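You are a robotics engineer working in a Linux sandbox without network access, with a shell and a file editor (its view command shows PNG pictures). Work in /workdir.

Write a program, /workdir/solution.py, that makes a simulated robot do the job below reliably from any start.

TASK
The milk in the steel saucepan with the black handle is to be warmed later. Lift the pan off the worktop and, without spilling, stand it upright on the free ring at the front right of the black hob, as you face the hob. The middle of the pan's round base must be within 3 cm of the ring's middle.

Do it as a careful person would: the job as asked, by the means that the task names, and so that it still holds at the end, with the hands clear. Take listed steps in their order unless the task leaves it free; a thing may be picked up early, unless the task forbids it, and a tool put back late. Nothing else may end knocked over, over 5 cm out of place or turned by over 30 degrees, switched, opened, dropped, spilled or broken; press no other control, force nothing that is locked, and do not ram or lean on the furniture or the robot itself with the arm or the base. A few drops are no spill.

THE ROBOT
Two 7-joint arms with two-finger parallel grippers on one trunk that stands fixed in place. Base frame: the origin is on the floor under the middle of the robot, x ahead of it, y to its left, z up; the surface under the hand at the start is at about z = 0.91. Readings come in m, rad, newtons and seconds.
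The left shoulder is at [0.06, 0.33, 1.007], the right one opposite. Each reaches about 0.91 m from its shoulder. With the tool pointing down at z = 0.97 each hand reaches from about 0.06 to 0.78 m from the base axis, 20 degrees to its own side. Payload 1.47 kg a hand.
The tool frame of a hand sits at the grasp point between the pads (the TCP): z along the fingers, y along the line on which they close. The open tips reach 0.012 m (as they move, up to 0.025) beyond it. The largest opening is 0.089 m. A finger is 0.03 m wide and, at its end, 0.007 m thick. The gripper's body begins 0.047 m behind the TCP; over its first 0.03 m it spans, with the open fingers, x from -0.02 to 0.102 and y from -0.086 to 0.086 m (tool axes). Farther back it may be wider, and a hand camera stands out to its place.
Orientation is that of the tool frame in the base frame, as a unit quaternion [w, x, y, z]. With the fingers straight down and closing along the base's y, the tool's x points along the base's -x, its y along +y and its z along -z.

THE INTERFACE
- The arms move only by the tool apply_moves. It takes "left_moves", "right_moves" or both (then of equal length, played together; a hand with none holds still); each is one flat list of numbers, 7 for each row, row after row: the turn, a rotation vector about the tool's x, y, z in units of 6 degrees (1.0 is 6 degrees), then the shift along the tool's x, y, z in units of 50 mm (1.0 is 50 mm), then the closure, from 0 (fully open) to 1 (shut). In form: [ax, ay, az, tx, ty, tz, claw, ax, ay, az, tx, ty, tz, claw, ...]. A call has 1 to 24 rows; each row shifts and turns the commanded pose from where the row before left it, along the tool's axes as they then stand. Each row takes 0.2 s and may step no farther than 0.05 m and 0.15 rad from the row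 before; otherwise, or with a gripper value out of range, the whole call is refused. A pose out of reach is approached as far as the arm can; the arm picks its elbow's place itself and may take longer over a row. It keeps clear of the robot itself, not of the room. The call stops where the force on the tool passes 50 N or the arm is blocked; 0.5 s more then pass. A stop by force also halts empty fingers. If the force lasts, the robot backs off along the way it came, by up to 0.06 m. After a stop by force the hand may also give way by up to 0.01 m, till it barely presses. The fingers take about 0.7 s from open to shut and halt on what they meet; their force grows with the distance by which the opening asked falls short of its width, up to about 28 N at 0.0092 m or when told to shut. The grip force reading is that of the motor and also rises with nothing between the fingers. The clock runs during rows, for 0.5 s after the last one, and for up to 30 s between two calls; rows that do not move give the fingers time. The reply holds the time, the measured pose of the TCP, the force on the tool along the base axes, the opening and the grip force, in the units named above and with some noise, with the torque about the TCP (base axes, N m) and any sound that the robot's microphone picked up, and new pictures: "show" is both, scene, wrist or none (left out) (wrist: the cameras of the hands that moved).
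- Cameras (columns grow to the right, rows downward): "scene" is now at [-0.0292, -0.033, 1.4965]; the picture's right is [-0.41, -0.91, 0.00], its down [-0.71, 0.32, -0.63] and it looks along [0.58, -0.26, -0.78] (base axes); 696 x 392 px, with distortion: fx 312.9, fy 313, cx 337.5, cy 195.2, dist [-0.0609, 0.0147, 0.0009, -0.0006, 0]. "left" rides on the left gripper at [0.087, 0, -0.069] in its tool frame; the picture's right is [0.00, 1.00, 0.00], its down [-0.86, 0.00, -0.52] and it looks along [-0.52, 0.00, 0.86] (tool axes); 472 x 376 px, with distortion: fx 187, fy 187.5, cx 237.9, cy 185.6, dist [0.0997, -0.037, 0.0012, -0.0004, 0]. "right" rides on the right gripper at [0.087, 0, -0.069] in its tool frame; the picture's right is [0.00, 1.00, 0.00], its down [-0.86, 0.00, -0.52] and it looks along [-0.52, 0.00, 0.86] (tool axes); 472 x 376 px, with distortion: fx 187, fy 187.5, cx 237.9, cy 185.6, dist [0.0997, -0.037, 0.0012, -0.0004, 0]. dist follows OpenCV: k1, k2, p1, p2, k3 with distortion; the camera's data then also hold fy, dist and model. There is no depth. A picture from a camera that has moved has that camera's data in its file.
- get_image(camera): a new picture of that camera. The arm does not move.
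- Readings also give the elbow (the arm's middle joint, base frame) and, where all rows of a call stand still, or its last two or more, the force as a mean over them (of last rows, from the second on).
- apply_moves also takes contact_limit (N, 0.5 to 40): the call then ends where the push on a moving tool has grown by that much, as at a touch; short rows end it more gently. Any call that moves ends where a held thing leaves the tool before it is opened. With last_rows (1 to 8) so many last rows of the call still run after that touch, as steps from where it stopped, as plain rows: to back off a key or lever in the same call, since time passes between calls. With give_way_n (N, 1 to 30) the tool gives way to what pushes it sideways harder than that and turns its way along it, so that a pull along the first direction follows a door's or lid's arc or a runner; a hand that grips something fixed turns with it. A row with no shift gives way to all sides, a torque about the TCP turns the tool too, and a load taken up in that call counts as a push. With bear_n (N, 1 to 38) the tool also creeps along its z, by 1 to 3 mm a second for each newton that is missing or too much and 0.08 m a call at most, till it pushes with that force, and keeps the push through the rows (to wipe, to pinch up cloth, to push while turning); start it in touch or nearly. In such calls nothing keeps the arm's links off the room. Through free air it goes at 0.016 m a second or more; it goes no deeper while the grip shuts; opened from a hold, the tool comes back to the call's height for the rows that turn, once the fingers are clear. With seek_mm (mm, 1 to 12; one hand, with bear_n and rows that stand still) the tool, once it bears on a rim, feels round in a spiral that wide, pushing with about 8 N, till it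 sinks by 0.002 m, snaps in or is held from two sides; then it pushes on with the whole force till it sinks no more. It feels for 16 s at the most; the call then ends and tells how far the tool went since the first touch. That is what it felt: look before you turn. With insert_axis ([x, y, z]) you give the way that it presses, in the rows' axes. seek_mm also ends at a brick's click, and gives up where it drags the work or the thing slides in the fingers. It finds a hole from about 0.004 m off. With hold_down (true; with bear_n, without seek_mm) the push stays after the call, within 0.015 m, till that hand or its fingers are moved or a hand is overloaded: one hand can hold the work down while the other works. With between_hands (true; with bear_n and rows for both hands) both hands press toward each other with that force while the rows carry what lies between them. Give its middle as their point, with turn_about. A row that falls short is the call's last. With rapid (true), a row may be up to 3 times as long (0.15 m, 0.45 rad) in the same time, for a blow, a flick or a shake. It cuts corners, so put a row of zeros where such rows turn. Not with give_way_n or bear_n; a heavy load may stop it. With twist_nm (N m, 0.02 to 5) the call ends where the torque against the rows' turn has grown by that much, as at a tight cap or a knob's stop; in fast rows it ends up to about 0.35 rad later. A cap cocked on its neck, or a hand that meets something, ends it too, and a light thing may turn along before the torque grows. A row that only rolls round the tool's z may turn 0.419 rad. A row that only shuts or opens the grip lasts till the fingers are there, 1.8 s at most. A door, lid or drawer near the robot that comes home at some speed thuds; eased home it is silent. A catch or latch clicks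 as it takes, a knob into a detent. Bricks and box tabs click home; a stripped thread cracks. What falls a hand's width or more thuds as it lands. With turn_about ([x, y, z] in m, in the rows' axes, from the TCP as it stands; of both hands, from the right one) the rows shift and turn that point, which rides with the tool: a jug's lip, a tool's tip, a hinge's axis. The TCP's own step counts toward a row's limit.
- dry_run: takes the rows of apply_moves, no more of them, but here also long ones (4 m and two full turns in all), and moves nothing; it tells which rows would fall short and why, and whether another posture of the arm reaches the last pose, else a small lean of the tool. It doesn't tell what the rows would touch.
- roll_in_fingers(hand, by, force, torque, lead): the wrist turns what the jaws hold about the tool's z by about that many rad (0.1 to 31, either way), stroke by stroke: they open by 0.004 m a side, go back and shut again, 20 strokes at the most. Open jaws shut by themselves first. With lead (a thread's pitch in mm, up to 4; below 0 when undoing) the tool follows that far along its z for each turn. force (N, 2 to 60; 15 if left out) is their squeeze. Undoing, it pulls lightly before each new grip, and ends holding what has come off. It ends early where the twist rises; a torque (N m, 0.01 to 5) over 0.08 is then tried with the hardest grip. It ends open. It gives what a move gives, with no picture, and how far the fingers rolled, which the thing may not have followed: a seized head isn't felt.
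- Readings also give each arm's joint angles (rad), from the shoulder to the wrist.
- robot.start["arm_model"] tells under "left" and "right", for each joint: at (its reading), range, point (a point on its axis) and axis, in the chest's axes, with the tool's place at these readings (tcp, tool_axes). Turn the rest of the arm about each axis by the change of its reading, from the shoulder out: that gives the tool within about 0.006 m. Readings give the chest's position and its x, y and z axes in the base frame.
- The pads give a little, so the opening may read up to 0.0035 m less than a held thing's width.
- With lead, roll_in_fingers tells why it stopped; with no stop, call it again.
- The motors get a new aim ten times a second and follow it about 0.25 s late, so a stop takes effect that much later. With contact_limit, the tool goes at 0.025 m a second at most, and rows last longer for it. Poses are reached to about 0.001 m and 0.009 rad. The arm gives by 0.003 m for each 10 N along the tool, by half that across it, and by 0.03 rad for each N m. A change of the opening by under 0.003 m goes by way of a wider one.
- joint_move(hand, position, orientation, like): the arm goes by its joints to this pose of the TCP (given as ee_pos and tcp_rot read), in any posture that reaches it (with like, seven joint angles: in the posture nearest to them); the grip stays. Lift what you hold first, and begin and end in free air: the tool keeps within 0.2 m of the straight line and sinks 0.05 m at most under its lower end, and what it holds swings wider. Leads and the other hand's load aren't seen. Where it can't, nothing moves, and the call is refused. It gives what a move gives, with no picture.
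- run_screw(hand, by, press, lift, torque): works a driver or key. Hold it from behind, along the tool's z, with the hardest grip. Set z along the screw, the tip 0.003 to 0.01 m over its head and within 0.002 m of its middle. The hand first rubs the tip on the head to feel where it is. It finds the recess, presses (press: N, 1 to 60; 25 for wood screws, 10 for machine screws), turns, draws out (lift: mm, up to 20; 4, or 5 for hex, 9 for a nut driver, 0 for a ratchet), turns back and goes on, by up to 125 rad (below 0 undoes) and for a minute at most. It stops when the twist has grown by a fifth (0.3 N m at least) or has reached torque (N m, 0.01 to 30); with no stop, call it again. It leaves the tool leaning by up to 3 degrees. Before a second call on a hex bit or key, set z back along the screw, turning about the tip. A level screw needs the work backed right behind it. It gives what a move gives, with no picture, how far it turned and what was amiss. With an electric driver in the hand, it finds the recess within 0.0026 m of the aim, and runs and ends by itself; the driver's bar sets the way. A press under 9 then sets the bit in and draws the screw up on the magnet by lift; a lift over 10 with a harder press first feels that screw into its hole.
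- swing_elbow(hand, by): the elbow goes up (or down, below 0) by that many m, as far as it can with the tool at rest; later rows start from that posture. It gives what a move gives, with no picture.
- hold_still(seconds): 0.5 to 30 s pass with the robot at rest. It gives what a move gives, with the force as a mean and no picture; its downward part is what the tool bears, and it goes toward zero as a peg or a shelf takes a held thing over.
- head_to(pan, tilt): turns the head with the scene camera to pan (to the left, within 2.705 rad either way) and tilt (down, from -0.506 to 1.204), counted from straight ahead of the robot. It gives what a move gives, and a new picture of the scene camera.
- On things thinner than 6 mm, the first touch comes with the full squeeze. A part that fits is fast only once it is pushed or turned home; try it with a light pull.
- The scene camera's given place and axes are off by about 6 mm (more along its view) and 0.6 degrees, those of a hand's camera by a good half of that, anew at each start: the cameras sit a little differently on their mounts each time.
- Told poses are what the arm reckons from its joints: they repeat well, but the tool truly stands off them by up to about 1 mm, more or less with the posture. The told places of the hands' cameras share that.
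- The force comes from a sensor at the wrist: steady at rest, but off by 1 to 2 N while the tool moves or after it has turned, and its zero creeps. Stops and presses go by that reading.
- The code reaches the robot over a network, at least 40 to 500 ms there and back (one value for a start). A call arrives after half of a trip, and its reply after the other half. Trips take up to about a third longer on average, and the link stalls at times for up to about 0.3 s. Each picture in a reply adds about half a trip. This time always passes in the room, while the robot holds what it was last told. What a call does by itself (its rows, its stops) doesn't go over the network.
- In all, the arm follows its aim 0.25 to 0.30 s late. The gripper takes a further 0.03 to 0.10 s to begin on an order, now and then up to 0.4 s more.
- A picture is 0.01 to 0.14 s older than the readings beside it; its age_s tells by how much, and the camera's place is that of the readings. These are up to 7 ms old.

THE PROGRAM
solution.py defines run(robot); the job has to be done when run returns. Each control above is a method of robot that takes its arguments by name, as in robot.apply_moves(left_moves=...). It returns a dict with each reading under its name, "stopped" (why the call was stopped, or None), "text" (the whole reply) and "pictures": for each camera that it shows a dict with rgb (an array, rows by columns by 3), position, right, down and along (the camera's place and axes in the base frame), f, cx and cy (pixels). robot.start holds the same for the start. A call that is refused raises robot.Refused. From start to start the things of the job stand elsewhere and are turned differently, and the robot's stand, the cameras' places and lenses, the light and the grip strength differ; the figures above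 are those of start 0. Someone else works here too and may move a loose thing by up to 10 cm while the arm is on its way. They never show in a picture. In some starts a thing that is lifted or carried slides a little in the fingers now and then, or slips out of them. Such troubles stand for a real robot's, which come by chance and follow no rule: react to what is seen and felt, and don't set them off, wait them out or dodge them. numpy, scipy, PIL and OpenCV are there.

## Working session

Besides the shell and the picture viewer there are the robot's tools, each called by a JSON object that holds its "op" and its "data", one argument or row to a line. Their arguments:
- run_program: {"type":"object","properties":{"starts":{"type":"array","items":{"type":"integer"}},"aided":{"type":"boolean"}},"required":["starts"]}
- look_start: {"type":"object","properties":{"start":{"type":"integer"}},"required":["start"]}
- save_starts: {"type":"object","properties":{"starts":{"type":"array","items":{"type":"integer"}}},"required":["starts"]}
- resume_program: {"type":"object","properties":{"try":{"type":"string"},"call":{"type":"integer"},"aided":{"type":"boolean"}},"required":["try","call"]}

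Start 0 reads:
time_s: 0.0
left_ee_pos: [0.367, 0.1347, 1.1374]
left_tcp_rot: [0.0, 0.0, 1.0, -0.001]
left_contact_force: [0.0, 0.0, 0.0]
left_torque: [0.0, 0.0, 0.0]
left_finger_gap: 0.0889
left_gripper_force: 0.1
left_joint angles: [0.796, -0.365, -0.176, 1.908, -0.061, 1.592, -2.513]
left_elbow: [0.0269, 0.3762, 1.2989]
right_ee_pos: [0.4372, -0.233, 1.1688]
right_tcp_rot: [0.0, 0.001, 1.0, 0.0]
right_contact_force: [0.0, 0.0, 0.0]
right_torque: [0.0, 0.0, 0.0]
right_finger_gap: 0.0889
right_gripper_force: 0.0
right_joint angles: [1.703, -0.609, -0.939, 1.681, -0.497, 1.82, -2.412]
right_elbow: [0.1209, -0.466, 1.265]
chest position: [-0.0001, 0.0, 1.007]
chest axes: [[1.0, -0.0002, 0.0], [0.0002, 1.0, 0.0], [0.0, 0.0, 1.0]]
head pan, tilt: [-0.426, 0.887]
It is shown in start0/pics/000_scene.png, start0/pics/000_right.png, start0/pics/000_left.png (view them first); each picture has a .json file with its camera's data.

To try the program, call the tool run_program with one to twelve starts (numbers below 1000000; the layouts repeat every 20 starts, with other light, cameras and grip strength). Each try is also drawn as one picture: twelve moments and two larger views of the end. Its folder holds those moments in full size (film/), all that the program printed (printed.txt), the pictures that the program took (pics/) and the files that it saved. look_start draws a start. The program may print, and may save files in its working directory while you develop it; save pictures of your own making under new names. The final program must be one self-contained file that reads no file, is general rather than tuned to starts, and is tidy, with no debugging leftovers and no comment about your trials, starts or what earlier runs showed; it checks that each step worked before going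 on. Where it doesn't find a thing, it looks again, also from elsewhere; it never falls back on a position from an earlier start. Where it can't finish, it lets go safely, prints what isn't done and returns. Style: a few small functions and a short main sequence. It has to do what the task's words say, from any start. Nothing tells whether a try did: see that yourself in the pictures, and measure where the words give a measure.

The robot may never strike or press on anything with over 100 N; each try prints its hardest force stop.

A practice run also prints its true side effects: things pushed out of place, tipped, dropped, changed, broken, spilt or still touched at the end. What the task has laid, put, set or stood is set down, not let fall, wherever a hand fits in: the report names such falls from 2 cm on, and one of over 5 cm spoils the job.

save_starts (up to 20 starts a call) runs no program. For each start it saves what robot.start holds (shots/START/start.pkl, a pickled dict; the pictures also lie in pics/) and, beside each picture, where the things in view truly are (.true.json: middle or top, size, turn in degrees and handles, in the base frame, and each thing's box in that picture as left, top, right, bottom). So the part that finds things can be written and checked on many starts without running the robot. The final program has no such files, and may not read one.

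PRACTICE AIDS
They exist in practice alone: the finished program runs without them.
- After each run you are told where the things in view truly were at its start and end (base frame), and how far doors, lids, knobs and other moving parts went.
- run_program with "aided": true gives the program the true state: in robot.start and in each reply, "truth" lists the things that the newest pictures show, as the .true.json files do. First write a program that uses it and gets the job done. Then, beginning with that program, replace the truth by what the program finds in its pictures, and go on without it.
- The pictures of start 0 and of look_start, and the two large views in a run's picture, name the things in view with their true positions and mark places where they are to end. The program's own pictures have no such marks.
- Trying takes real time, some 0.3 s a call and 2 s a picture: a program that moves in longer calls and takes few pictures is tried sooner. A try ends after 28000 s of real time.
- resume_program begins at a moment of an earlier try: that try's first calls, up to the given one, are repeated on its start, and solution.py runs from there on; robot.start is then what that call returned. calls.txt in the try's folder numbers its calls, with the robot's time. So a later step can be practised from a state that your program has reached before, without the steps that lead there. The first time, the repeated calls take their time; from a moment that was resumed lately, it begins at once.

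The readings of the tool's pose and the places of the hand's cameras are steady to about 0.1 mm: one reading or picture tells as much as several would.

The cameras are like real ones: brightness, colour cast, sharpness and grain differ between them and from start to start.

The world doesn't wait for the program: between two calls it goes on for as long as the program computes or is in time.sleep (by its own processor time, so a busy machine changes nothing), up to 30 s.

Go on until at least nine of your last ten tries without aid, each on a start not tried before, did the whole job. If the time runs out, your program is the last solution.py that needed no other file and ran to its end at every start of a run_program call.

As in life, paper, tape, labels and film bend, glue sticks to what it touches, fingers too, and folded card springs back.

```bash
cd /workdir; ls -laR . | head -50; cat start0/pics/*.json; nproc; python3 -c "import cv2, scipy, numpy; print(cv2.__version__, scipy.__version__, numpy.__version__)"
```

```text
.:
total 16
drwxr-xr-x  4 agent agent 4096 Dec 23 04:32 .
drwxr-xr-x 22 root  root  4096 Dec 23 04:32 ..
drwxr-xr-x  2 agent agent 4096 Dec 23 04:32 pics
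drwxr-xr-x  3 agent agent 4096 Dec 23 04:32 start0

./pics:
total 8
drwxr-xr-x 2 agent agent 4096 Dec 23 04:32 .
drwxr-xr-x 4 agent agent 4096 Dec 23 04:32 ..

./start0:
total 12
drwxr-xr-x 3 agent agent 4096 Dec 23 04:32 .
drwxr-xr-x 4 agent agent 4096 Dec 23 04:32 ..
drwxr-xr-x 2 agent agent 4096 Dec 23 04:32 pics

./start0/pics:
total 932
drwxr-xr-x 2 agent agent   4096 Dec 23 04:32 .
drwxr-xr-x 3 agent agent   4096 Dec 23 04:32 ..
-rw-r--r-- 1 agent agent    269 Jan  1  1970 000_left.json
-rw-r--r-- 1 agent agent 252289 Jan  1  1970 000_left.png
-rw-r--r-- 1 agent agent    274 Jan  1  1970 000_right.json
-rw-r--r-- 1 agent agent 260445 Jan  1  1970 000_right.png
-rw-r--r-- 1 agent agent    279 Jan  1  1970 000_scene.json
-rw-r--r-- 1 agent agent 416888 Jan  1  1970 000_scene.png
{"position": [0.2802, 0.1353, 1.2082], "right": [0.0004, 1.0, -0.0016], "down": [0.856, 0.0004, 0.517], "along": [0.517, -0.0015, -0.856], "f": 187.0, "cx": 237.9, "cy": 185.6, "fy": 187.5, "dist": [0.0997, -0.037, 0.0012, -0.0004, 0], "model": "radial", "age_s": 0.05}{"position": [0.3513, -0.2325, 1.2369], "right": [0.0009, 1.0, -0.0004], "down": [0.8559, -0.0006, 0.517], "along": [0.517, -0.0009, -0.8559], "f": 187.0, "cx": 237.9, "cy": 185.6, "fy": 187.5, "dist": [0.0997, -0.037, 0.0012, -0.0004, 0], "model": "radial", "age_s": 0.027}{"position": [-0.0292, -0.033, 1.4965], "right": [-0.4131, -0.9107, 0.0], "down": [-0.7061, 0.3203, -0.6315], "along": [0.5751, -0.2609, -0.7754], "f": 312.9, "cx": 337.5, "cy": 195.2, "fy": 313.0, "dist": [-0.0609, 0.0147, 0.0009, -0.0006, 0], "model": "radial", "age_s": 0.038}2
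4.12.0 1.16.1 2.3.5
```

View /workdir/start0/pics/000_scene.png

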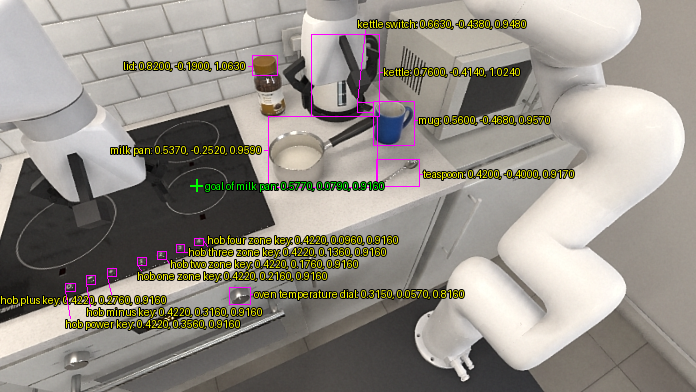

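View /workdir/start0/pics/000_right.png

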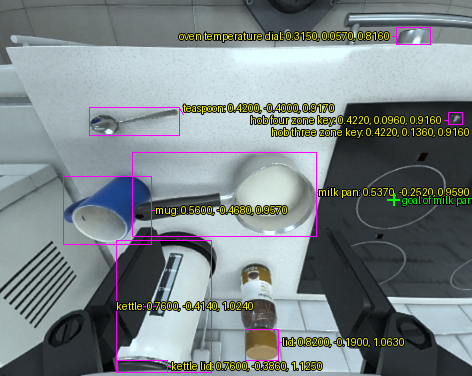

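View /workdir/start0/pics/000_left.png

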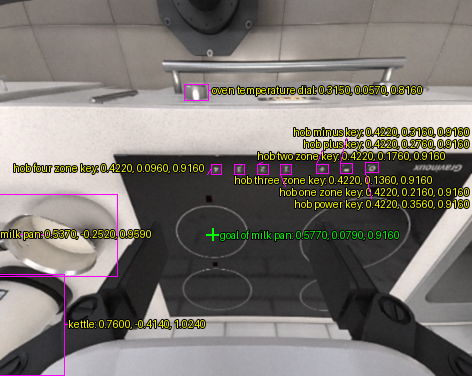

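{"op": "save_starts", "data": {
  "starts": [0,1,2,3,4,5,6,7,8,9,10,11,12,13,14,15,16,17,18,19]
}}

```text
shots/0: start.pkl, pics/000_scene.true.json, pics/000_right.true.json, pics/000_left.true.json
shots/1: start.pkl, pics/000_scene.true.json, pics/000_right.true.json, pics/000_left.true.json
shots/2: start.pkl, pics/000_scene.true.json, pics/000_right.true.json, pics/000_left.true.json
shots/3: start.pkl, pics/000_scene.true.json, pics/000_right.true.json, pics/000_left.true.json
shots/4: start.pkl, pics/000_scene.true.json, pics/000_right.true.json, pics/000_left.true.json
shots/5: start.pkl, pics/000_scene.true.json, pics/000_right.true.json, pics/000_left.true.json
shots/6: start.pkl, pics/000_scene.true.json, pics/000_right.true.json, pics/000_left.true.json
shots/7: start.pkl, pics/000_scene.true.json, pics/000_right.true.json, pics/000_left.true.json
shots/8: start.pkl, pics/000_scene.true.json, pics/000_right.true.json, pics/000_left.true.json
shots/9: start.pkl, pics/000_scene.true.json, pics/000_right.true.json, pics/000_left.true.json
shots/10: start.pkl, pics/000_scene.true.json, pics/000_right.true.json, pics/000_left.true.json
shots/11: start.pkl, pics/000_scene.true.json, pics/000_right.true.json, pics/000_left.true.json
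shots/12: start.pkl, pics/000_scene.true.json, pics/000_right.true.json, pics/000_left.true.json
shots/13: start.pkl, pics/000_scene.true.json, pics/000_right.true.json, pics/000_left.true.json
shots/14: start.pkl, pics/000_scene.true.json, pics/000_right.true.json, pics/000_left.true.json
shots/15: start.pkl, pics/000_scene.true.json, pics/000_right.true.json, pics/000_left.true.json
shots/16: start.pkl, pics/000_scene.true.json, pics/000_right.true.json, pics/000_left.true.json
shots/17: start.pkl, pics/000_scene.true.json, pics/000_right.true.json, pics/000_left.true.json
shots/18: start.pkl, pics/000_scene.true.json, pics/000_right.true.json, pics/000_left.true.json
shots/19: start.pkl, pics/000_scene.true.json, pics/000_right.true.json, pics/000_left.true.json
```

```bash
cd /workdir; ls -R shots/0; cat shots/0/pics/000_scene.true.json; echo; python3 -c "
import pickle
s=pickle.load(open('shots/0/start.pkl','rb'))
for k,v in s.items():
    if k=='pictures':
        for c,p in v.items(): print(c,{a:(b.shape if a=='rgb' else b) for a,b in p.items()})
    else: print(k,':',v)
"
```

```text
shots/0:
pics
start.pkl

shots/0/pics:
000_left.json
000_left.png
000_left.true.json
000_right.json
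000_right.png
000_right.true.json
000_scene.json
000_scene.png
000_scene.true.json
{"time_s": 0.0, "things": [{"name": "milk pan", "centre": [0.537, -0.252, 0.959], "size": [0.288, 0.145, 0.098], "yaw": -90.0, "tilt": 0, "foot_top_z": [0.91, 1.008], "handles": [[0.541, -0.337, 0.986]], "box": [268, 116, 377, 187]}, {"name": "hob front right ring", "top": [0.577, 0.079, 0.916], "size": [0.12, 0.12], "yaw": -90.0}, {"name": "hob three zone key", "centre": [0.422, 0.136, 0.916], "handles": [[0.422, 0.136, 0.918]], "moves": "slides", "axis": [0.0, 0.0, -1.0], "now": -0.0, "shut_open": [0.0, 0.002], "box": [176, 244, 184, 252]}, {"name": "hob four zone key", "centre": [0.422, 0.096, 0.916], "handles": [[0.422, 0.096, 0.918]], "moves": "slides", "axis": [0.0, 0.0, -1.0], "now": -0.0, "shut_open": [0.0, 0.002], "box": [194, 238, 203, 245]}, {"name": "hob two zone key", "centre": [0.422, 0.176, 0.916], "handles": [[0.422, 0.176, 0.918]], "moves": "slides", "axis": [0.0, 0.0, -1.0], "now": -0.0, "shut_open": [0.0, 0.002], "box": [157, 251, 166, 259]}, {"name": "hob one zone key", "centre": [0.422, 0.216, 0.916], "handles": [[0.422, 0.216, 0.918]], "moves": "slides", "axis": [0.0, 0.0, -1.0], "now": -0.0, "shut_open": [0.0, 0.002], "box": [137, 257, 146, 265]}, {"name": "hob plus key", "centre": [0.422, 0.276, 0.916], "handles": [[0.422, 0.276, 0.918]], "moves": "slides", "axis": [0.0, 0.0, -1.0], "now": -0.0, "shut_open": [0.0, 0.002], "box": [107, 268, 116, 276]}, {"name": "hob minus key", "centre": [0.422, 0.316, 0.916], "handles": [[0.422, 0.316, 0.918]], "moves": "slides", "axis": [0.0, 0.0, -1.0], "now": -0.0, "shut_open": [0.0, 0.002], "box": [86, 275, 95, 284]}, {"name": "teaspoon", "centre": [0.42, -0.4, 0.917], "size": [0.14, 0.029, 0.014], "yaw": -80.0, "tilt": 0, "foot_top_z":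 [0.91, 0.924], "handles": [[0.416, -0.381, 0.917]], "box": [376, 159, 419, 186]}, {"name": "hob power key", "centre": [0.422, 0.356, 0.916], "handles": [[0.422, 0.356, 0.918]], "moves": "slides", "axis": [0.0, 0.0, -1.0], "now": -0.0, "shut_open": [0.0, 0.002], "box": [65, 283, 75, 291]}, {"name": "oven temperature dial", "centre": [0.315, 0.057, 0.816], "handles": [[0.312, 0.057, 0.816]], "moves": "turns", "axis": [1.0, 0.0, 0.0], "pivot": [0.326, 0.057, 0.816], "now": 0.0, "shut_open": [0.0, 260.0], "box": [229, 287, 250, 304]}, {"name": "mug", "centre": [0.56, -0.468, 0.957], "size": [0.116, 0.078, 0.095], "yaw": -90.0, "tilt": 0, "foot_top_z": [0.91, 1.005], "handles": [[0.56, -0.522, 0.965]], "box": [373, 101, 414, 145]}, {"name": "kettle lid", "centre": [0.76, -0.386, 1.125], "handles": [[0.76, -0.369, 1.148]], "moves": "turns", "axis": [1.0, 0.0, 0.0], "pivot": [0.76, -0.444, 1.125], "now": -0.0, "shut_open": [0.0, 82.0]}, {"name": "kettle switch", "centre": [0.663, -0.438, 0.948], "handles": [[0.659, -0.44, 0.952]], "moves": "turns", "axis": [0.5, -0.87, 0.0], "pivot": [0.697, -0.418, 0.948], "now": 0.0, "shut_open": [0.0, 14.0], "box": [357, 102, 373, 112]}, {"name": "lid", "centre": [0.82, -0.19, 1.063], "size": [0.066, 0.065, 0.026], "yaw": -90.0, "tilt": 0, "foot_top_z": [1.05, 1.076], "box": [252, 55, 277, 75]}, {"name": "kettle", "centre": [0.76, -0.414, 1.024], "size": [0.219, 0.156, 0.196], "yaw": -90.0, "tilt": 0, "foot_top_z": [0.926, 1.122], "handles": [[0.76, -0.507, 1.039]], "box": [311, 34, 379, 116]}]}
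stopped : None
text : time_s: 0.0
left_ee_pos: [0.367, 0.1347, 1.1374]
left_tcp_rot: [0.0, 0.0, 1.0, -0.001]
left_contact_force: [0.0, 0.0, 0.0]
left_torque: [0.0, 0.0, 0.0]
left_finger_gap: 0.0889
left_gripper_force: 0.1
left_joint angles: [0.796, -0.365, -0.176, 1.908, -0.061, 1.592, -2.513]
left_elbow: [0.0269, 0.3762, 1.2989]
right_ee_pos: [0.4372, -0.233, 1.1688]
right_tcp_rot: [0.0, 0.001, 1.0, 0.0]
right_contact_force: [0.0, 0.0, 0.0]
right_torque: [0.0, 0.0, 0.0]
right_finger_gap: 0.0889
right_gripper_force: 0.0
right_joint angles: [1.703, -0.609, -0.939, 1.681, -0.497, 1.82, -2.412]
right_elbow: [0.1209, -0.466, 1.265]
chest position: [-0.0001, 0.0, 1.007]
chest axes: [[1.0, -0.0002, 0.0], [0.0002, 1.0, 0.0], [0.0, 0.0, 1.0]]
head pan, tilt: [-0.426, 0.887]
time_s : 0.0
left_ee_pos : [0.367, 0.1347, 1.1374]
left_tcp_rot : [0.0, 0.0, 1.0, -0.001]
left_contact_force : [0.0, 0.0, 0.0]
left_torque : [0.0, 0.0, 0.0]
left_finger_gap : 0.0889
left_gripper_force : 0.1
left_joint angles : [0.796, -0.365, -0.176, 1.908, -0.061, 1.592, -2.513]
left_elbow : [0.0269, 0.3762, 1.2989]
right_ee_pos : [0.4372, -0.233, 1.1688]
right_tcp_rot : [0.0, 0.001, 1.0, 0.0]
right_contact_force : [0.0, 0.0, 0.0]
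right_torque : [0.0, 0.0, 0.0]
right_finger_gap : 0.0889
right_gripper_force : 0.0
right_joint angles : [1.703, -0.609, -0.939, 1.681, -0.497, 1.82, -2.412]
right_elbow : [0.1209, -0.466, 1.265]
chest position : [-0.0001, 0.0, 1.007]
chest axes : [[1.0, -0.0002, 0.0], [0.0002, 1.0, 0.0], [0.0, 0.0, 1.0]]
head pan, tilt : [-0.426, 0.887]
scene {'position': array([-0.0292, -0.033 ,  1.4965]), 'right': array([-0.4131, -0.9107,  0.    ]), 'down': array([-0.7061,  0.3203, -0.6315]), 'along': array([ 0.5751, -0.2609, -0.7754]), 'f': 312.9, 'cx': 337.5, 'cy': 195.2, 'fy': 313.0, 'dist': array([-0.0609,  0.0147,  0.0009, -0.0006,  0.    ]), 'model': 'radial', 'age_s': 0.038, 'rgb': (392, 696, 3)}
right {'position': array([ 0.3513, -0.2325,  1.2369]), 'right': array([ 9.e-04,  1.e+00, -4.e-04]), 'down': array([ 8.559e-01, -6.000e-04,  5.170e-01]), 'along': array([ 0.517 , -0.0009, -0.8559]), 'f': 187.0, 'cx': 237.9, 'cy': 185.6, 'fy': 187.5, 'dist': array([ 0.0997, -0.037 ,  0.0012, -0.0004,  0.    ]), 'model': 'radial', 'age_s': 0.027, 'rgb': (376, 472, 3)}
left {'position': array([0.2802, 0.1353, 1.2082]), 'right': array([ 4.0e-04,  1.0e+00, -1.6e-03]), 'down': array([8.56e-01, 4.00e-04, 5.17e-01]), 'along': array([ 0.517 , -0.0015, -0.856 ]), 'f': 187.0, 'cx': 237.9, 'cy': 185.6, 'fy': 187.5, 'dist': array([ 0.0997, -0.037 ,  0.0012, -0.0004,  0.    ]), 'model': 'radial', 'age_s': 0.05, 'rgb': (376, 472, 3)}
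arm_model : {'left': {'at': [0.79517, -0.36425, -0.17558, 1.90747, -0.06126, 1.59226, -2.5124], 'range': [[-3.05433, 3.05433], [-2.02458, 2.05949], [-3.05433, 3.05433], [-0.05236, 3.15905], [-3.05433, 3.05433], [-1.65806, 3.10669], [-3.05433, 3.05433]], 'point': [[0.06, 0.33, 0.0], [0.06, 0.33, 0.0], [-0.0131, 0.4045, 0.2738], [0.0273, 0.3765, 0.2922], [0.3055, 0.1798, 0.3772], [0.3055, 0.1798, 0.3772], [0.367, 0.1349, 0.2803]], 'axis': [[0.0, 0.0, -1.0], [0.714, 0.7001, 0.0], [0.2494, -0.2543, -0.9344], [0.5887, 0.806, -0.0622], [-0.8081, 0.5886, -0.0224], [0.5887, 0.8083, -0.0011], [-0.0002, 0.0015, 1.0]], 'slides': [False, False, False, False, False, False, False], 'tcp': [0.367, 0.1347, 0.1305], 'tool_axes': [[-1.0, 0.0003, -0.0002], [0.0003, 1.0, -0.0015], [0.0002, -0.0015, -1.0]]}, 'right': {'at': [1.70274, -0.60982, -0.93864, 1.68075, -0.49724, 1.81968, -2.41257], 'range': [[-3.05433, 3.05433], [-2.02458, 2.05949], [-3.05433, 3.05433], [-0.05236, 3.15905], [-3.05433, 3.05433], [-1.65806, 3.10669], [-3.05433, 3.05433]], 'point': [[0.06, -0.33, 0.0], [0.06, -0.33, 0.0], [0.0821, -0.4964, 0.2402], [0.1207, -0.4656, 0.2579], [0.3805, -0.2834, 0.4084], [0.3805, -0.2834, 0.4084], [0.4373, -0.2329, 0.3114]], 'axis': [[0.0, 0.0, 1.0], [-0.9913, -0.1315, 0.0], [0.0753, -0.5678, 0.8197], [-0.6727, 0.5779, 0.4621], [0.7233, 0.645, 0.2464], [-0.6655, 0.7464, -0.0003], [0.0003, -0.0001, -1.0]], 'slides': [False, False, False, False, False, False, False], 'tcp': [0.4373, -0.2329, 0.1616], 'tool_axes': [[-1.0, 0.0009, -0.0003], [0.0009, 1.0, -0.0001], [0.0003, -0.0001, -1.0]]}}
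```

```bash
cd /workdir; mkdir -p dev; cat > dev/mont.py <<'E'
import pickle, numpy as np, cv2
for cam,cols in (('scene',2),('right',4),('left',4)):
    ims=[]
    for i in range(20):
        s=pickle.load(open(f'shots/{i}/start.pkl','rb'))
        im=cv2.cvtColor(np.asarray(s['pictures'][cam]['rgb']),cv2.COLOR_RGB2BGR).copy()
        cv2.putText(im,str(i),(5,25),0,0.8,(0,0,255),2)
        ims.append(im)
    n={'scene':6,'right':12,'left':12}[cam]
    for k in range(0,20,n):
        part=ims[k:k+n]
        while len(part)%cols: part.append(np.zeros_like(ims[0]))
        m=np.vstack([np.hstack(part[j:j+cols]) for j in range(0,len(part),cols)])
        cv2.imwrite(f'dev/m_{cam}_{k}.png',m)
E
python3 dev/mont.py; ls dev
```

```text
m_left_0.png
m_left_12.png
m_right_0.png
m_right_12.png
m_scene_0.png
m_scene_12.png
m_scene_18.png
m_scene_6.png
mont.py
```

View /workdir/dev/m_scene_0.png

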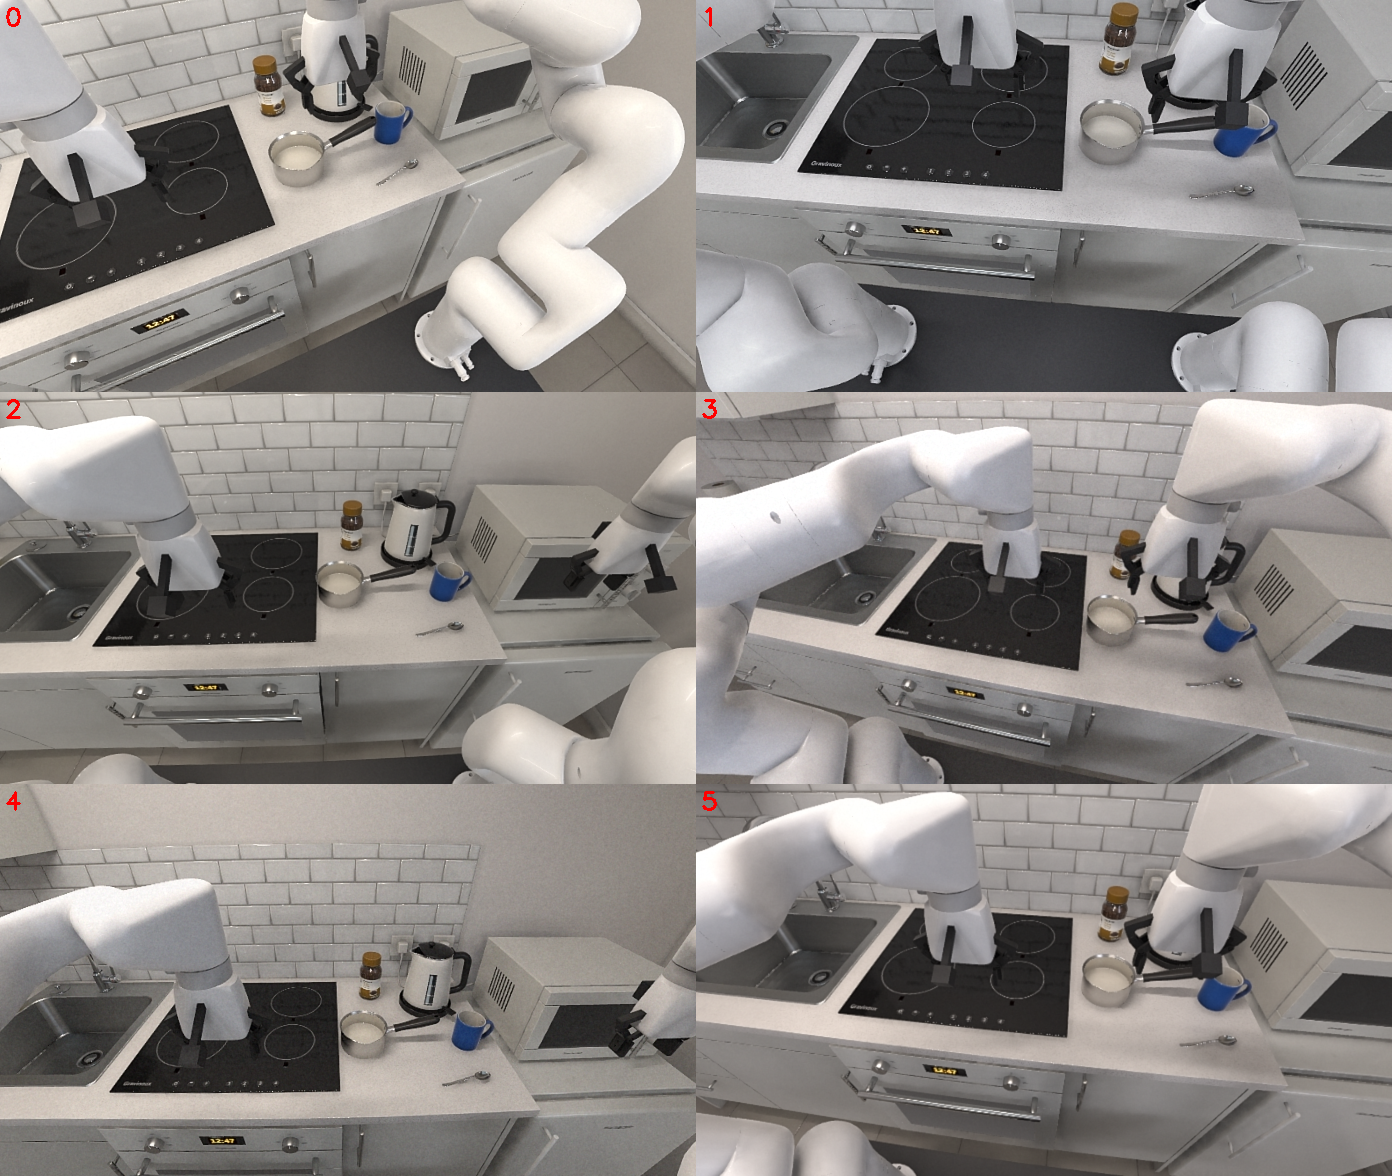

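View /workdir/dev/m_scene_6.png

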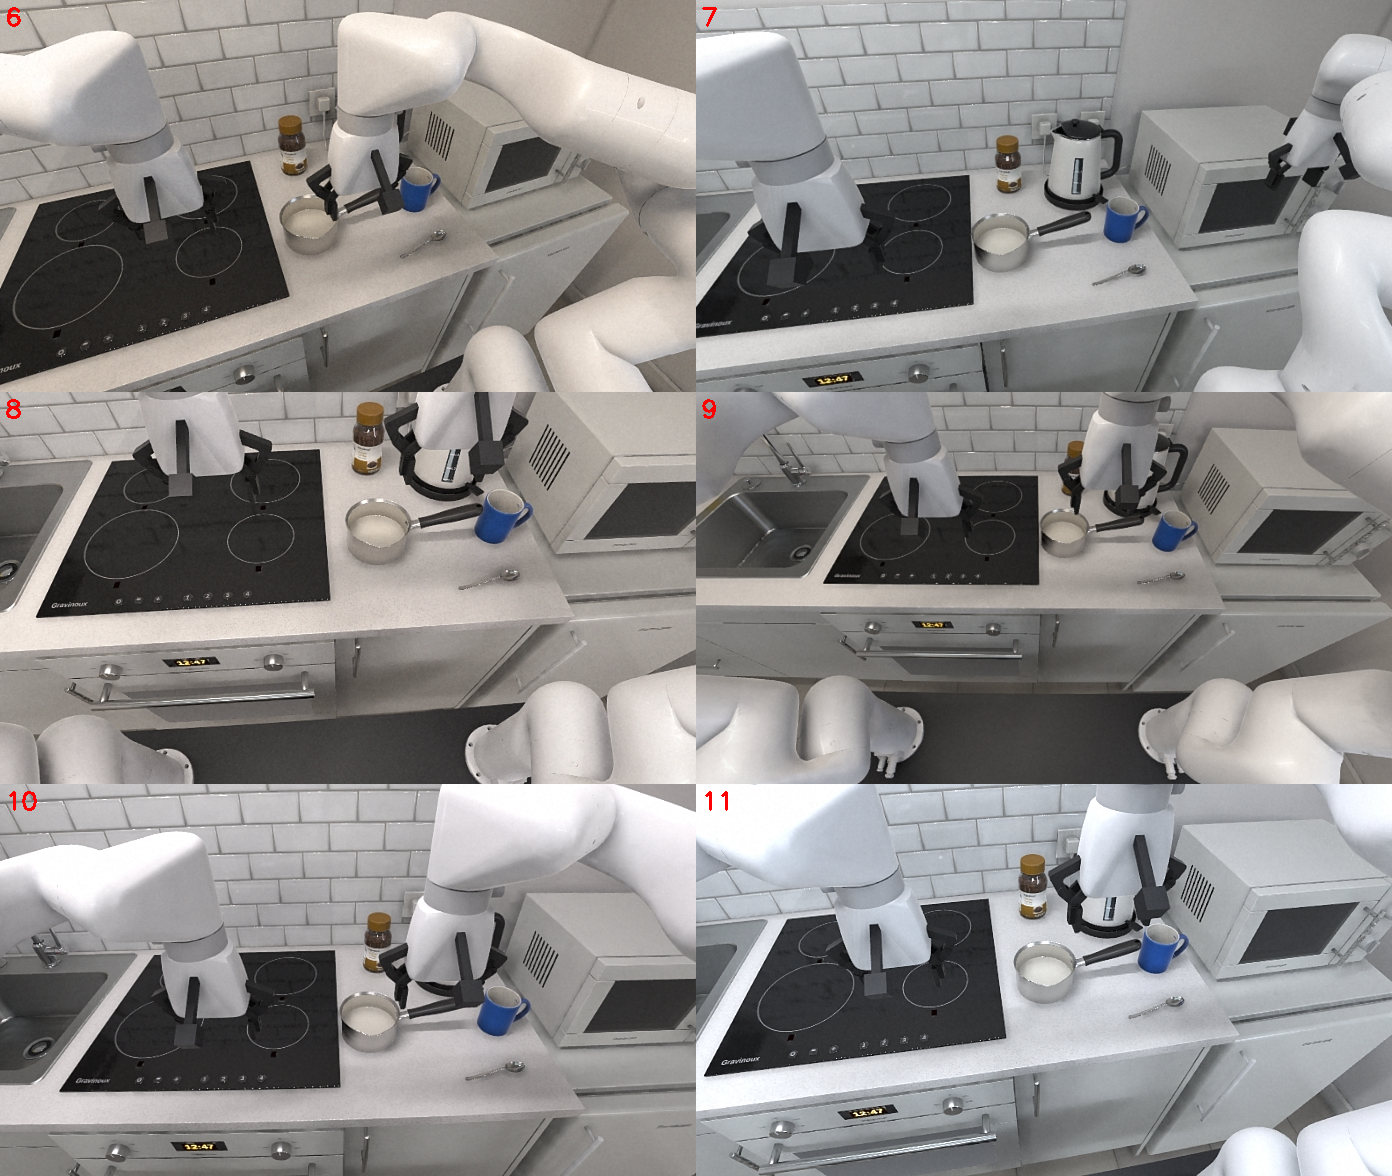

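View /workdir/dev/m_scene_12.png

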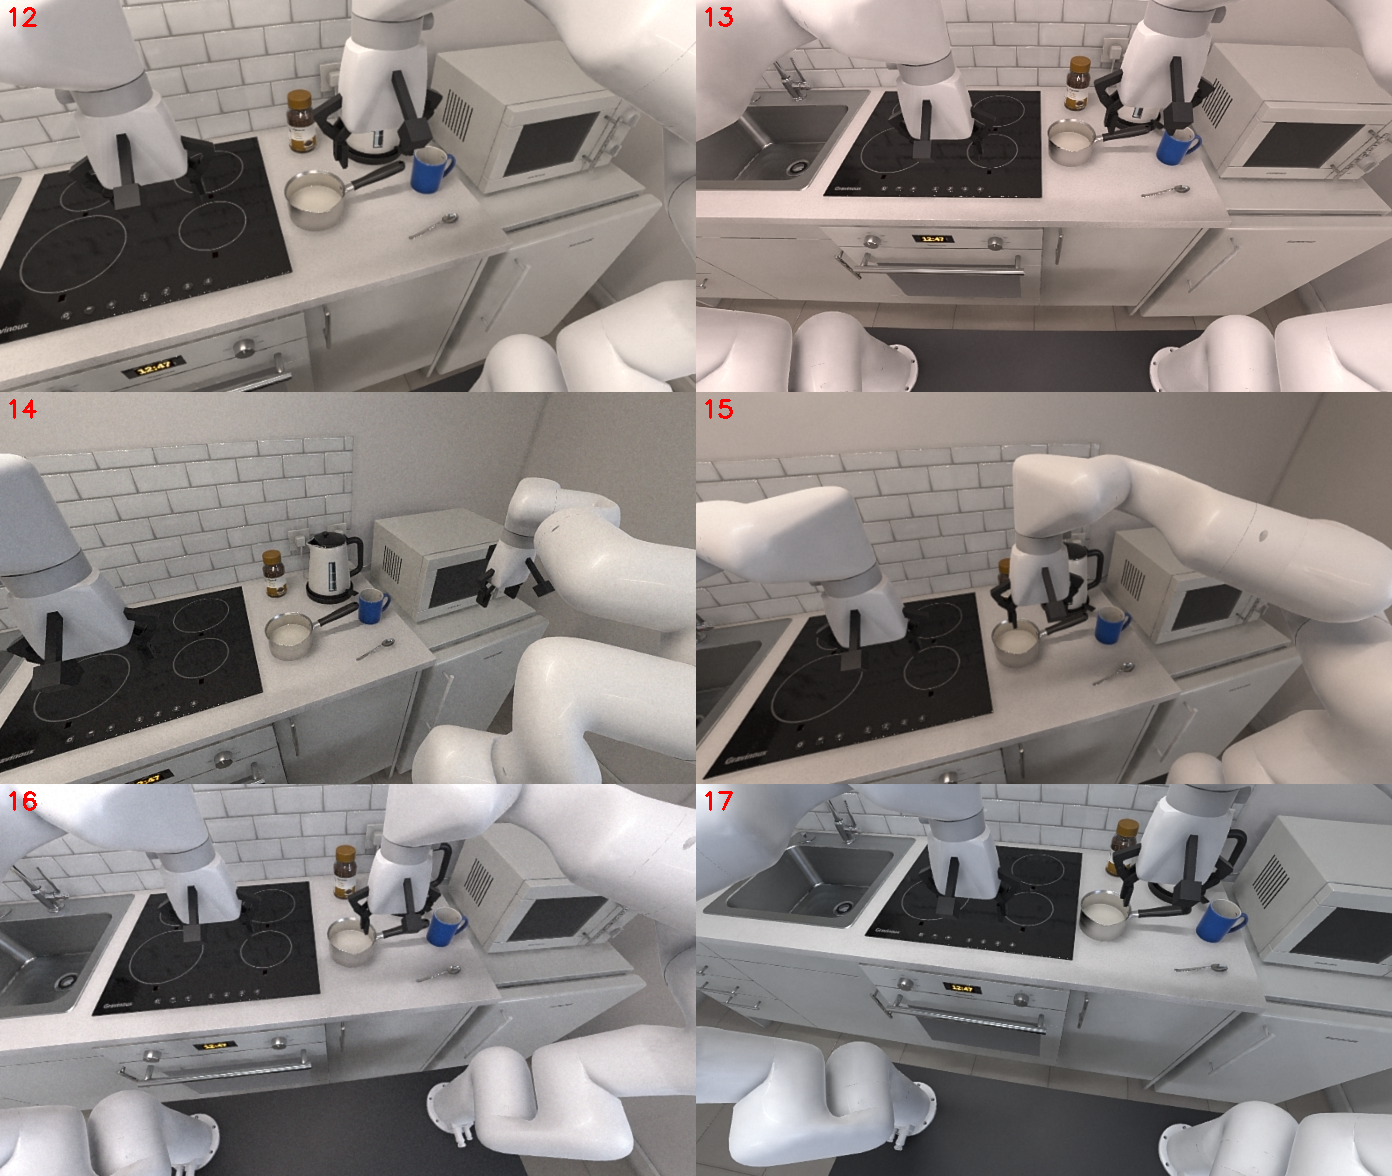

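```bash
cd /workdir; cat > dev/tab.py <<'E'
import pickle, json, numpy as np
for i in range(20):
    s=pickle.load(open(f'shots/{i}/start.pkl','rb'))
    T={}
    for c in ('scene','right','left'):
        for t in json.load(open(f'shots/{i}/pics/000_{c}.true.json'))['things']: T[t['name']]=t
    p=T['milk pan']; r=T.get('hob front right ring')
    print(i,'pan',p['centre'],p['size'],p['yaw'],p['foot_top_z'],p['handles'],'ring',r and (r['top'],r['size'],r['yaw']))
    print('    L',s['left_ee_pos'],'R',s['right_ee_pos'],'head',s['head pan, tilt'],'cam',s['pictures']['scene']['position'], 'chest',s['chest position'])
    print('    ',[(n,t['centre'][:2]) for n,t in T.items() if 'size' in t and 'centre' in t and n!='milk pan'])
E
python3 dev/tab.py
```

```text
0 pan [0.537, -0.252, 0.959] [0.288, 0.145, 0.098] -90.0 [0.91, 1.008] [[0.541, -0.337, 0.986]] ring ([0.577, 0.079, 0.916], [0.12, 0.12], -90.0)
    L [0.367, 0.1347, 1.1374] R [0.4372, -0.233, 1.1688] head [-0.426, 0.887] cam [-0.0292 -0.033   1.4965] chest [-0.0001, 0.0, 1.007]
     [('teaspoon', [0.42, -0.4]), ('mug', [0.56, -0.468]), ('lid', [0.82, -0.19]), ('kettle', [0.76, -0.414])]
1 pan [0.486, -0.189, 0.959] [0.288, 0.145, 0.098] -90.0 [0.91, 1.008] [[0.489, -0.274, 0.986]] ring ([0.527, 0.129, 0.916], [0.12, 0.12], -90.0)
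    L [0.3741, 0.1144, 1.1534] R [0.3431, -0.1883, 1.1507] head [0.089, 0.997] cam [-0.0292  0.0064  1.4881] chest [0.0, -0.0, 1.007]
     [('teaspoon', [0.37, -0.35]), ('mug', [0.51, -0.418]), ('kettle', [0.71, -0.364]), ('lid', [0.77, -0.14])]
2 pan [0.571, -0.112, 0.959] [0.288, 0.145, 0.098] -90.0 [0.91, 1.008] [[0.574, -0.197, 0.986]] ring ([0.577, 0.179, 0.916], [0.12, 0.12], -90.0)
    L [0.327, 0.2158, 1.1552] R [0.3786, -0.573, 1.1197] head [-0.038, 0.777] cam [-0.0161 -0.0034  1.5057] chest [0.0001, 0.0, 1.007]
     [('teaspoon', [0.42, -0.3]), ('mug', [0.56, -0.368])]
3 pan [0.5, -0.167, 0.959] [0.288, 0.145, 0.098] -90.0 [0.91, 1.008] [[0.503, -0.252, 0.986]] ring ([0.527, 0.129, 0.916], [0.12, 0.12], -90.0)
    L [0.368, 0.136, 1.1577] R [0.368, -0.1343, 1.1978] head [0.19, 0.735] cam [-0.0157  0.0167  1.5093] chest [-0.0001, -0.0001, 1.0071]
     [('teaspoon', [0.37, -0.35]), ('mug', [0.51, -0.418]), ('lid', [0.77, -0.14])]
4 pan [0.615, -0.165, 0.959] [0.288, 0.145, 0.098] -90.0 [0.91, 1.008] [[0.618, -0.25, 0.986]] ring ([0.627, 0.129, 0.916], [0.12, 0.12], -90.0)
    L [0.3469, 0.1811, 1.1663] R [0.3553, -0.6004, 1.1395] head [-0.024, 0.548] cam [-0.0072 -0.0024  1.5264] chest [0.0002, -0.0001, 1.007]
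     [('teaspoon', [0.47, -0.35]), ('mug', [0.61, -0.418])]
5 pan [0.565, -0.188, 0.959] [0.288, 0.145, 0.098] -90.0 [0.91, 1.008] [[0.568, -0.273, 0.986]] ring ([0.577, 0.129, 0.916], [0.12, 0.12], -90.0)
    L [0.3531, 0.1693, 1.1409] R [0.3565, -0.1612, 1.192] head [0.115, 0.782] cam [-0.0169  0.0099  1.5052] chest [-0.0, -0.0, 1.0071]
     [('teaspoon', [0.42, -0.35]), ('mug', [0.56, -0.418])]
6 pan [0.493, -0.234, 0.959] [0.288, 0.145, 0.098] -90.0 [0.91, 1.008] [[0.497, -0.319, 0.986]] ring ([0.527, 0.079, 0.916], [0.12, 0.12], -90.0)
    L [0.383, 0.0786, 1.1387] R [0.3329, -0.2052, 1.1433] head [-0.356, 0.726] cam [-0.0193 -0.0308  1.51  ] chest [0.0001, -0.0001, 1.007]
     [('teaspoon', [0.37, -0.4]), ('mug', [0.51, -0.468]), ('lid', [0.77, -0.19])]
7 pan [0.588, -0.116, 0.959] [0.288, 0.145, 0.098] -90.0 [0.91, 1.008] [[0.591, -0.201, 0.986]] ring ([0.627, 0.179, 0.916], [0.12, 0.12], -90.0)
    L [0.3447, 0.1862, 1.1781] R [0.4677, -0.6463, 1.1443] head [-0.175, 0.634] cam [-0.0114 -0.016   1.5184] chest [0.0001, -0.0002, 1.0071]
     [('mug', [0.61, -0.368]), ('teaspoon', [0.47, -0.3])]
8 pan [0.492, -0.203, 0.959] [0.288, 0.145, 0.098] -90.0 [0.91, 1.008] [[0.495, -0.288, 0.986]] ring ([0.527, 0.129, 0.916], [0.12, 0.12], -90.0)
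    L [0.3682, 0.135, 1.1773] R [0.351, -0.1738, 1.2116] head [-0.077, 0.955] cam [-0.0264 -0.0059  1.4912] chest [0.0001, -0.0, 1.0069]
     [('teaspoon', [0.37, -0.35]), ('mug', [0.51, -0.418]), ('lid', [0.77, -0.14])]
9 pan [0.556, -0.164, 0.959] [0.288, 0.145, 0.098] -90.0 [0.91, 1.008] [[0.559, -0.249, 0.986]] ring ([0.576, 0.129, 0.916], [0.12, 0.12], -90.0)
    L [0.3535, 0.1686, 1.1492] R [0.3708, -0.1261, 1.1909] head [0.002, 0.942] cam [-2.5500e-02  2.0000e-04  1.4921e+00] chest [-0.0001, -0.0001, 1.0071]
     [('teaspoon', [0.42, -0.35]), ('mug', [0.56, -0.418])]
10 pan [0.548, -0.165, 0.959] [0.288, 0.145, 0.098] -90.0 [0.91, 1.008] [[0.551, -0.25, 0.986]] ring ([0.577, 0.129, 0.916], [0.12, 0.12], -90.0)
    L [0.3559, 0.163, 1.1364] R [0.36, -0.1549, 1.1882] head [-0.026, 0.658] cam [-0.0109 -0.0024  1.5161] chest [-0.0003, -0.0002, 1.007]
     [('teaspoon', [0.42, -0.35]), ('mug', [0.56, -0.418])]
11 pan [0.536, -0.197, 0.959] [0.288, 0.145, 0.098] -90.0 [0.91, 1.008] [[0.539, -0.282, 0.986]] ring ([0.577, 0.129, 0.916], [0.12, 0.12], -90.0)
    L [0.3714, 0.1228, 1.1374] R [0.3519, -0.1717, 1.2292] head [-0.155, 0.808] cam [-0.0187 -0.0131  1.503 ] chest [0.0001, 0.0001, 1.007]
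     [('teaspoon', [0.42, -0.35]), ('mug', [0.56, -0.418])]
12 pan [0.548, -0.233, 0.959] [0.288, 0.145, 0.098] -90.0 [0.91, 1.008] [[0.552, -0.318, 0.986]] ring ([0.577, 0.079, 0.916], [0.12, 0.12], -90.0)
    L [0.3786, 0.0961, 1.1808] R [0.3377, -0.1981, 1.228] head [-0.295, 0.733] cam [-0.0179 -0.0256  1.5095] chest [-0.0, -0.0002, 1.007]
     [('teaspoon', [0.42, -0.4]), ('mug', [0.56, -0.468])]
13 pan [0.625, -0.177, 0.959] [0.288, 0.145, 0.098] -90.0 [0.91, 1.008] [[0.628, -0.262, 0.986]] ring ([0.627, 0.129, 0.916], [0.12, 0.12], -90.0)
    L [0.3607, 0.1526, 1.1566] R [0.3543, -0.1682, 1.2236] head [0.012, 0.895] cam [-2.2600e-02  9.0000e-04  1.4958e+00] chest [0.0, 0.0, 1.007]
     [('teaspoon', [0.47, -0.35]), ('mug', [0.61, -0.418])]
14 pan [0.582, -0.2, 0.959] [0.288, 0.145, 0.098] -90.0 [0.91, 1.008] [[0.585, -0.285, 0.986]] ring ([0.626, 0.129, 0.916], [0.12, 0.12], -90.0)
    L [0.3494, 0.1775, 1.2089] R [0.3475, -0.6089, 1.1233] head [-0.372, 0.602] cam [-0.0152 -0.0339  1.5213] chest [0.0001, -0.0002, 1.0068]
     [('teaspoon', [0.47, -0.35]), ('mug', [0.61, -0.418])]
15 pan [0.523, -0.188, 0.959] [0.288, 0.145, 0.098] -90.0 [0.91, 1.008] [[0.526, -0.273, 0.986]] ring ([0.527, 0.129, 0.916], [0.12, 0.12], -90.0)
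    L [0.3628, 0.1477, 1.1564] R [0.3681, -0.133, 1.1794] head [-0.258, 0.607] cam [-0.012  -0.0237  1.5209] chest [-0.0001, 0.0002, 1.0069]
     [('teaspoon', [0.37, -0.35]), ('mug', [0.51, -0.418]), ('lid', [0.77, -0.14]), ('coffee jar', [0.77, -0.14])]
16 pan [0.488, -0.195, 0.959] [0.288, 0.145, 0.098] -90.0 [0.91, 1.008] [[0.491, -0.28, 0.986]] ring ([0.527, 0.129, 0.916], [0.12, 0.12], -90.0)
    L [0.3581, 0.1585, 1.144] R [0.3543, -0.1668, 1.1336] head [-0.119, 0.941] cam [-0.0258 -0.009   1.4923] chest [0.0, -0.0, 1.0068]
     [('teaspoon', [0.37, -0.35]), ('mug', [0.51, -0.418]), ('lid', [0.77, -0.14]), ('kettle', [0.71, -0.364]), ('coffee jar', [0.77, -0.14])]
17 pan [0.591, -0.165, 0.959] [0.288, 0.145, 0.098] -90.0 [0.91, 1.008] [[0.594, -0.25, 0.986]] ring ([0.627, 0.129, 0.916], [0.12, 0.12], -90.0)
    L [0.3498, 0.1765, 1.1427] R [0.3694, -0.1313, 1.1911] head [0.145, 0.953] cam [-0.0269  0.0109  1.4914] chest [0.0001, 0.0001, 1.007]
     [('teaspoon', [0.47, -0.35]), ('mug', [0.61, -0.418])]
18 pan [0.633, -0.227, 0.959] [0.288, 0.145, 0.098] -90.0 [0.91, 1.008] [[0.637, -0.312, 0.986]] ring ([0.627, 0.079, 0.916], [0.12, 0.12], -90.0)
    L [0.3618, 0.1495, 1.214] R [0.3445, -0.1874, 1.2269] head [-0.232, 0.654] cam [-0.0132 -0.0209  1.5165] chest [0.0, -0.0, 1.007]
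     [('teaspoon', [0.47, -0.4])]
19 pan [0.596, -0.196, 0.959] [0.288, 0.145, 0.098] -90.0 [0.91, 1.008] [[0.599, -0.281, 0.986]] ring ([0.627, 0.129, 0.916], [0.12, 0.12], -90.0)
    L [0.3487, 0.1788, 1.2255] R [0.372, -0.1227, 1.1938] head [-0.236, 0.614] cam [-0.0119 -0.0217  1.5202] chest [0.0, 0.0001, 1.0069]
     [('teaspoon', [0.47, -0.35]), ('mug', [0.61, -0.418])]
```

View /workdir/dev/m_right_0.png

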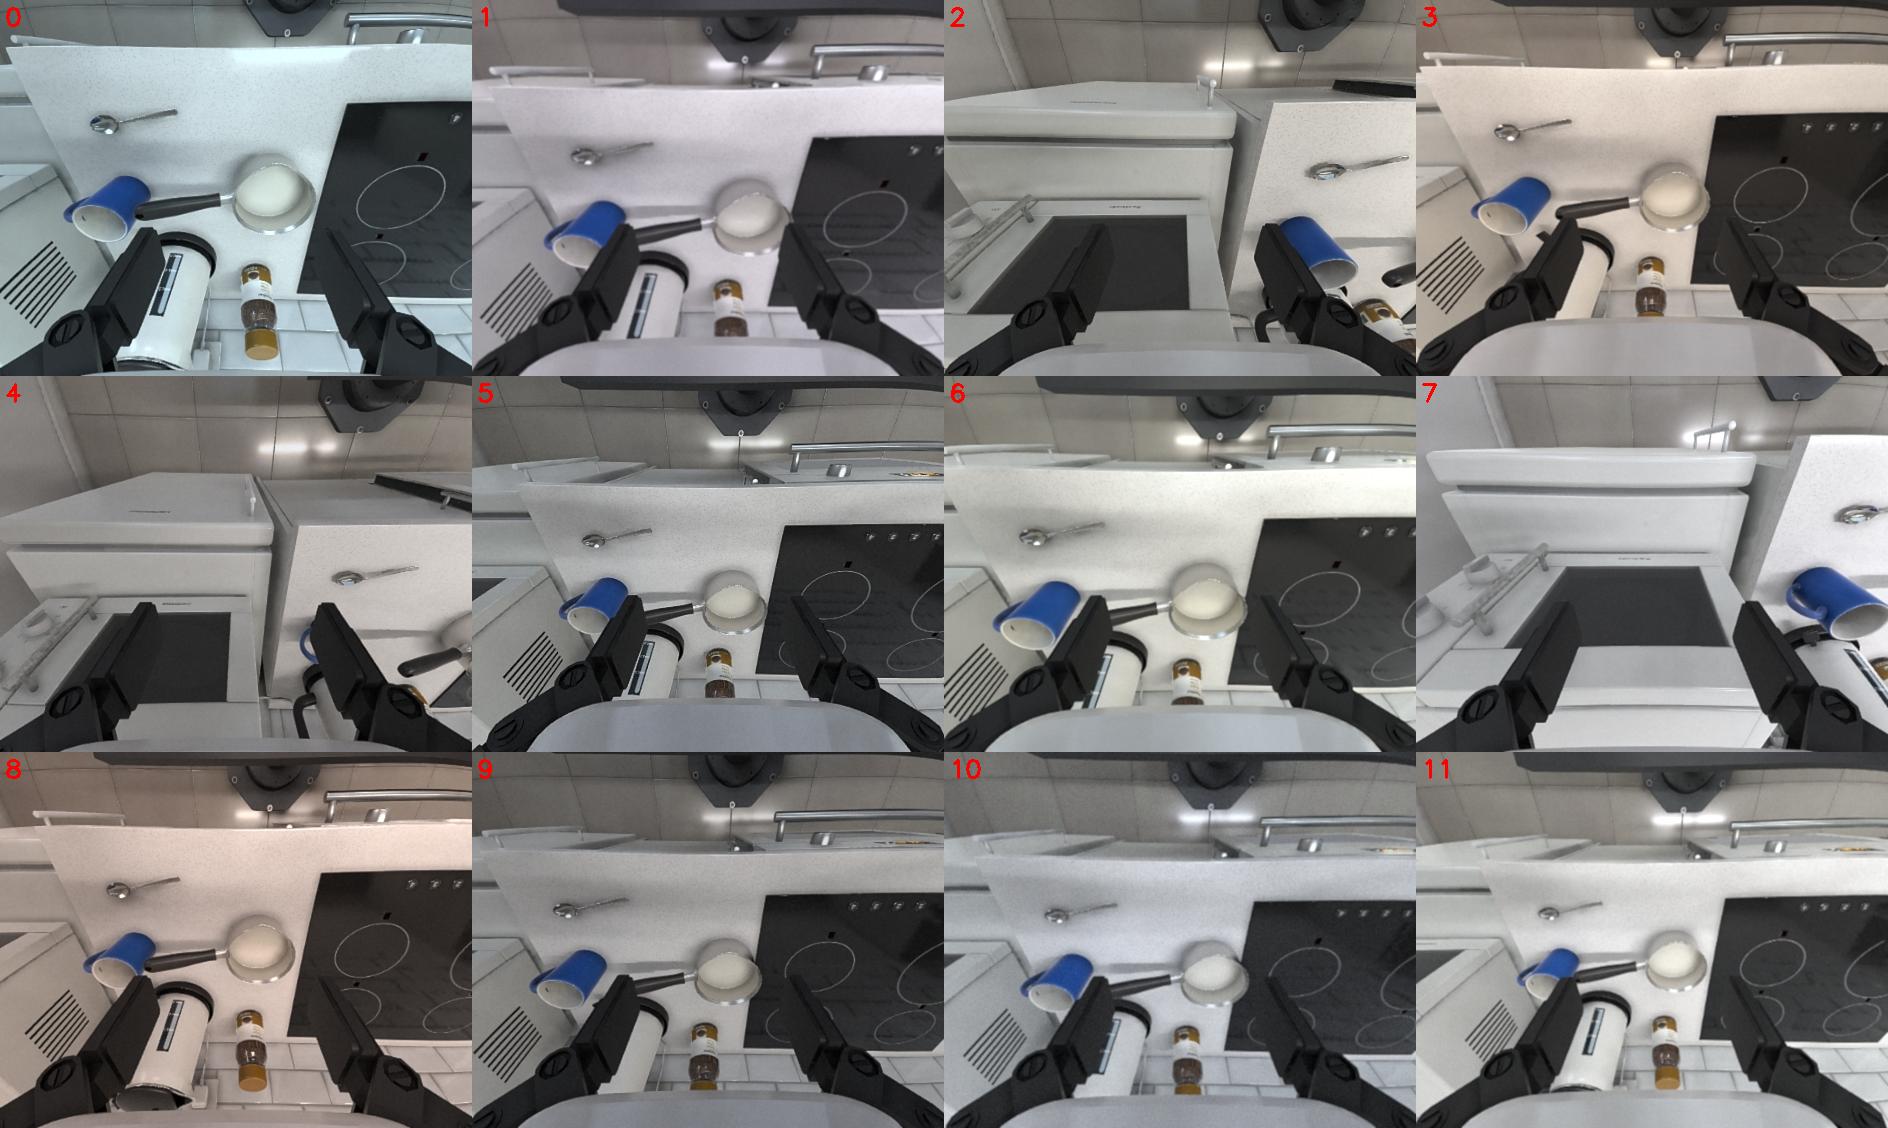

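```bash
cd /workdir; cat > dev/z.py <<'E'
import pickle, numpy as np, cv2
def L(i,c): return cv2.cvtColor(np.asarray(pickle.load(open(f'shots/{i}/start.pkl','rb'))['pictures'][c]['rgb']),cv2.COLOR_RGB2BGR)
a=cv2.resize(L(7,'scene')[170:290,255:465],None,fx=5,fy=5,interpolation=cv2.INTER_CUBIC)
b=cv2.resize(L(0,'right')[135:255,120:330],None,fx=5,fy=5,interpolation=cv2.INTER_CUBIC)
cv2.imwrite('dev/z.png',np.vstack([a,b]))
E
python3 dev/z.py
```

```text
(no output)
```

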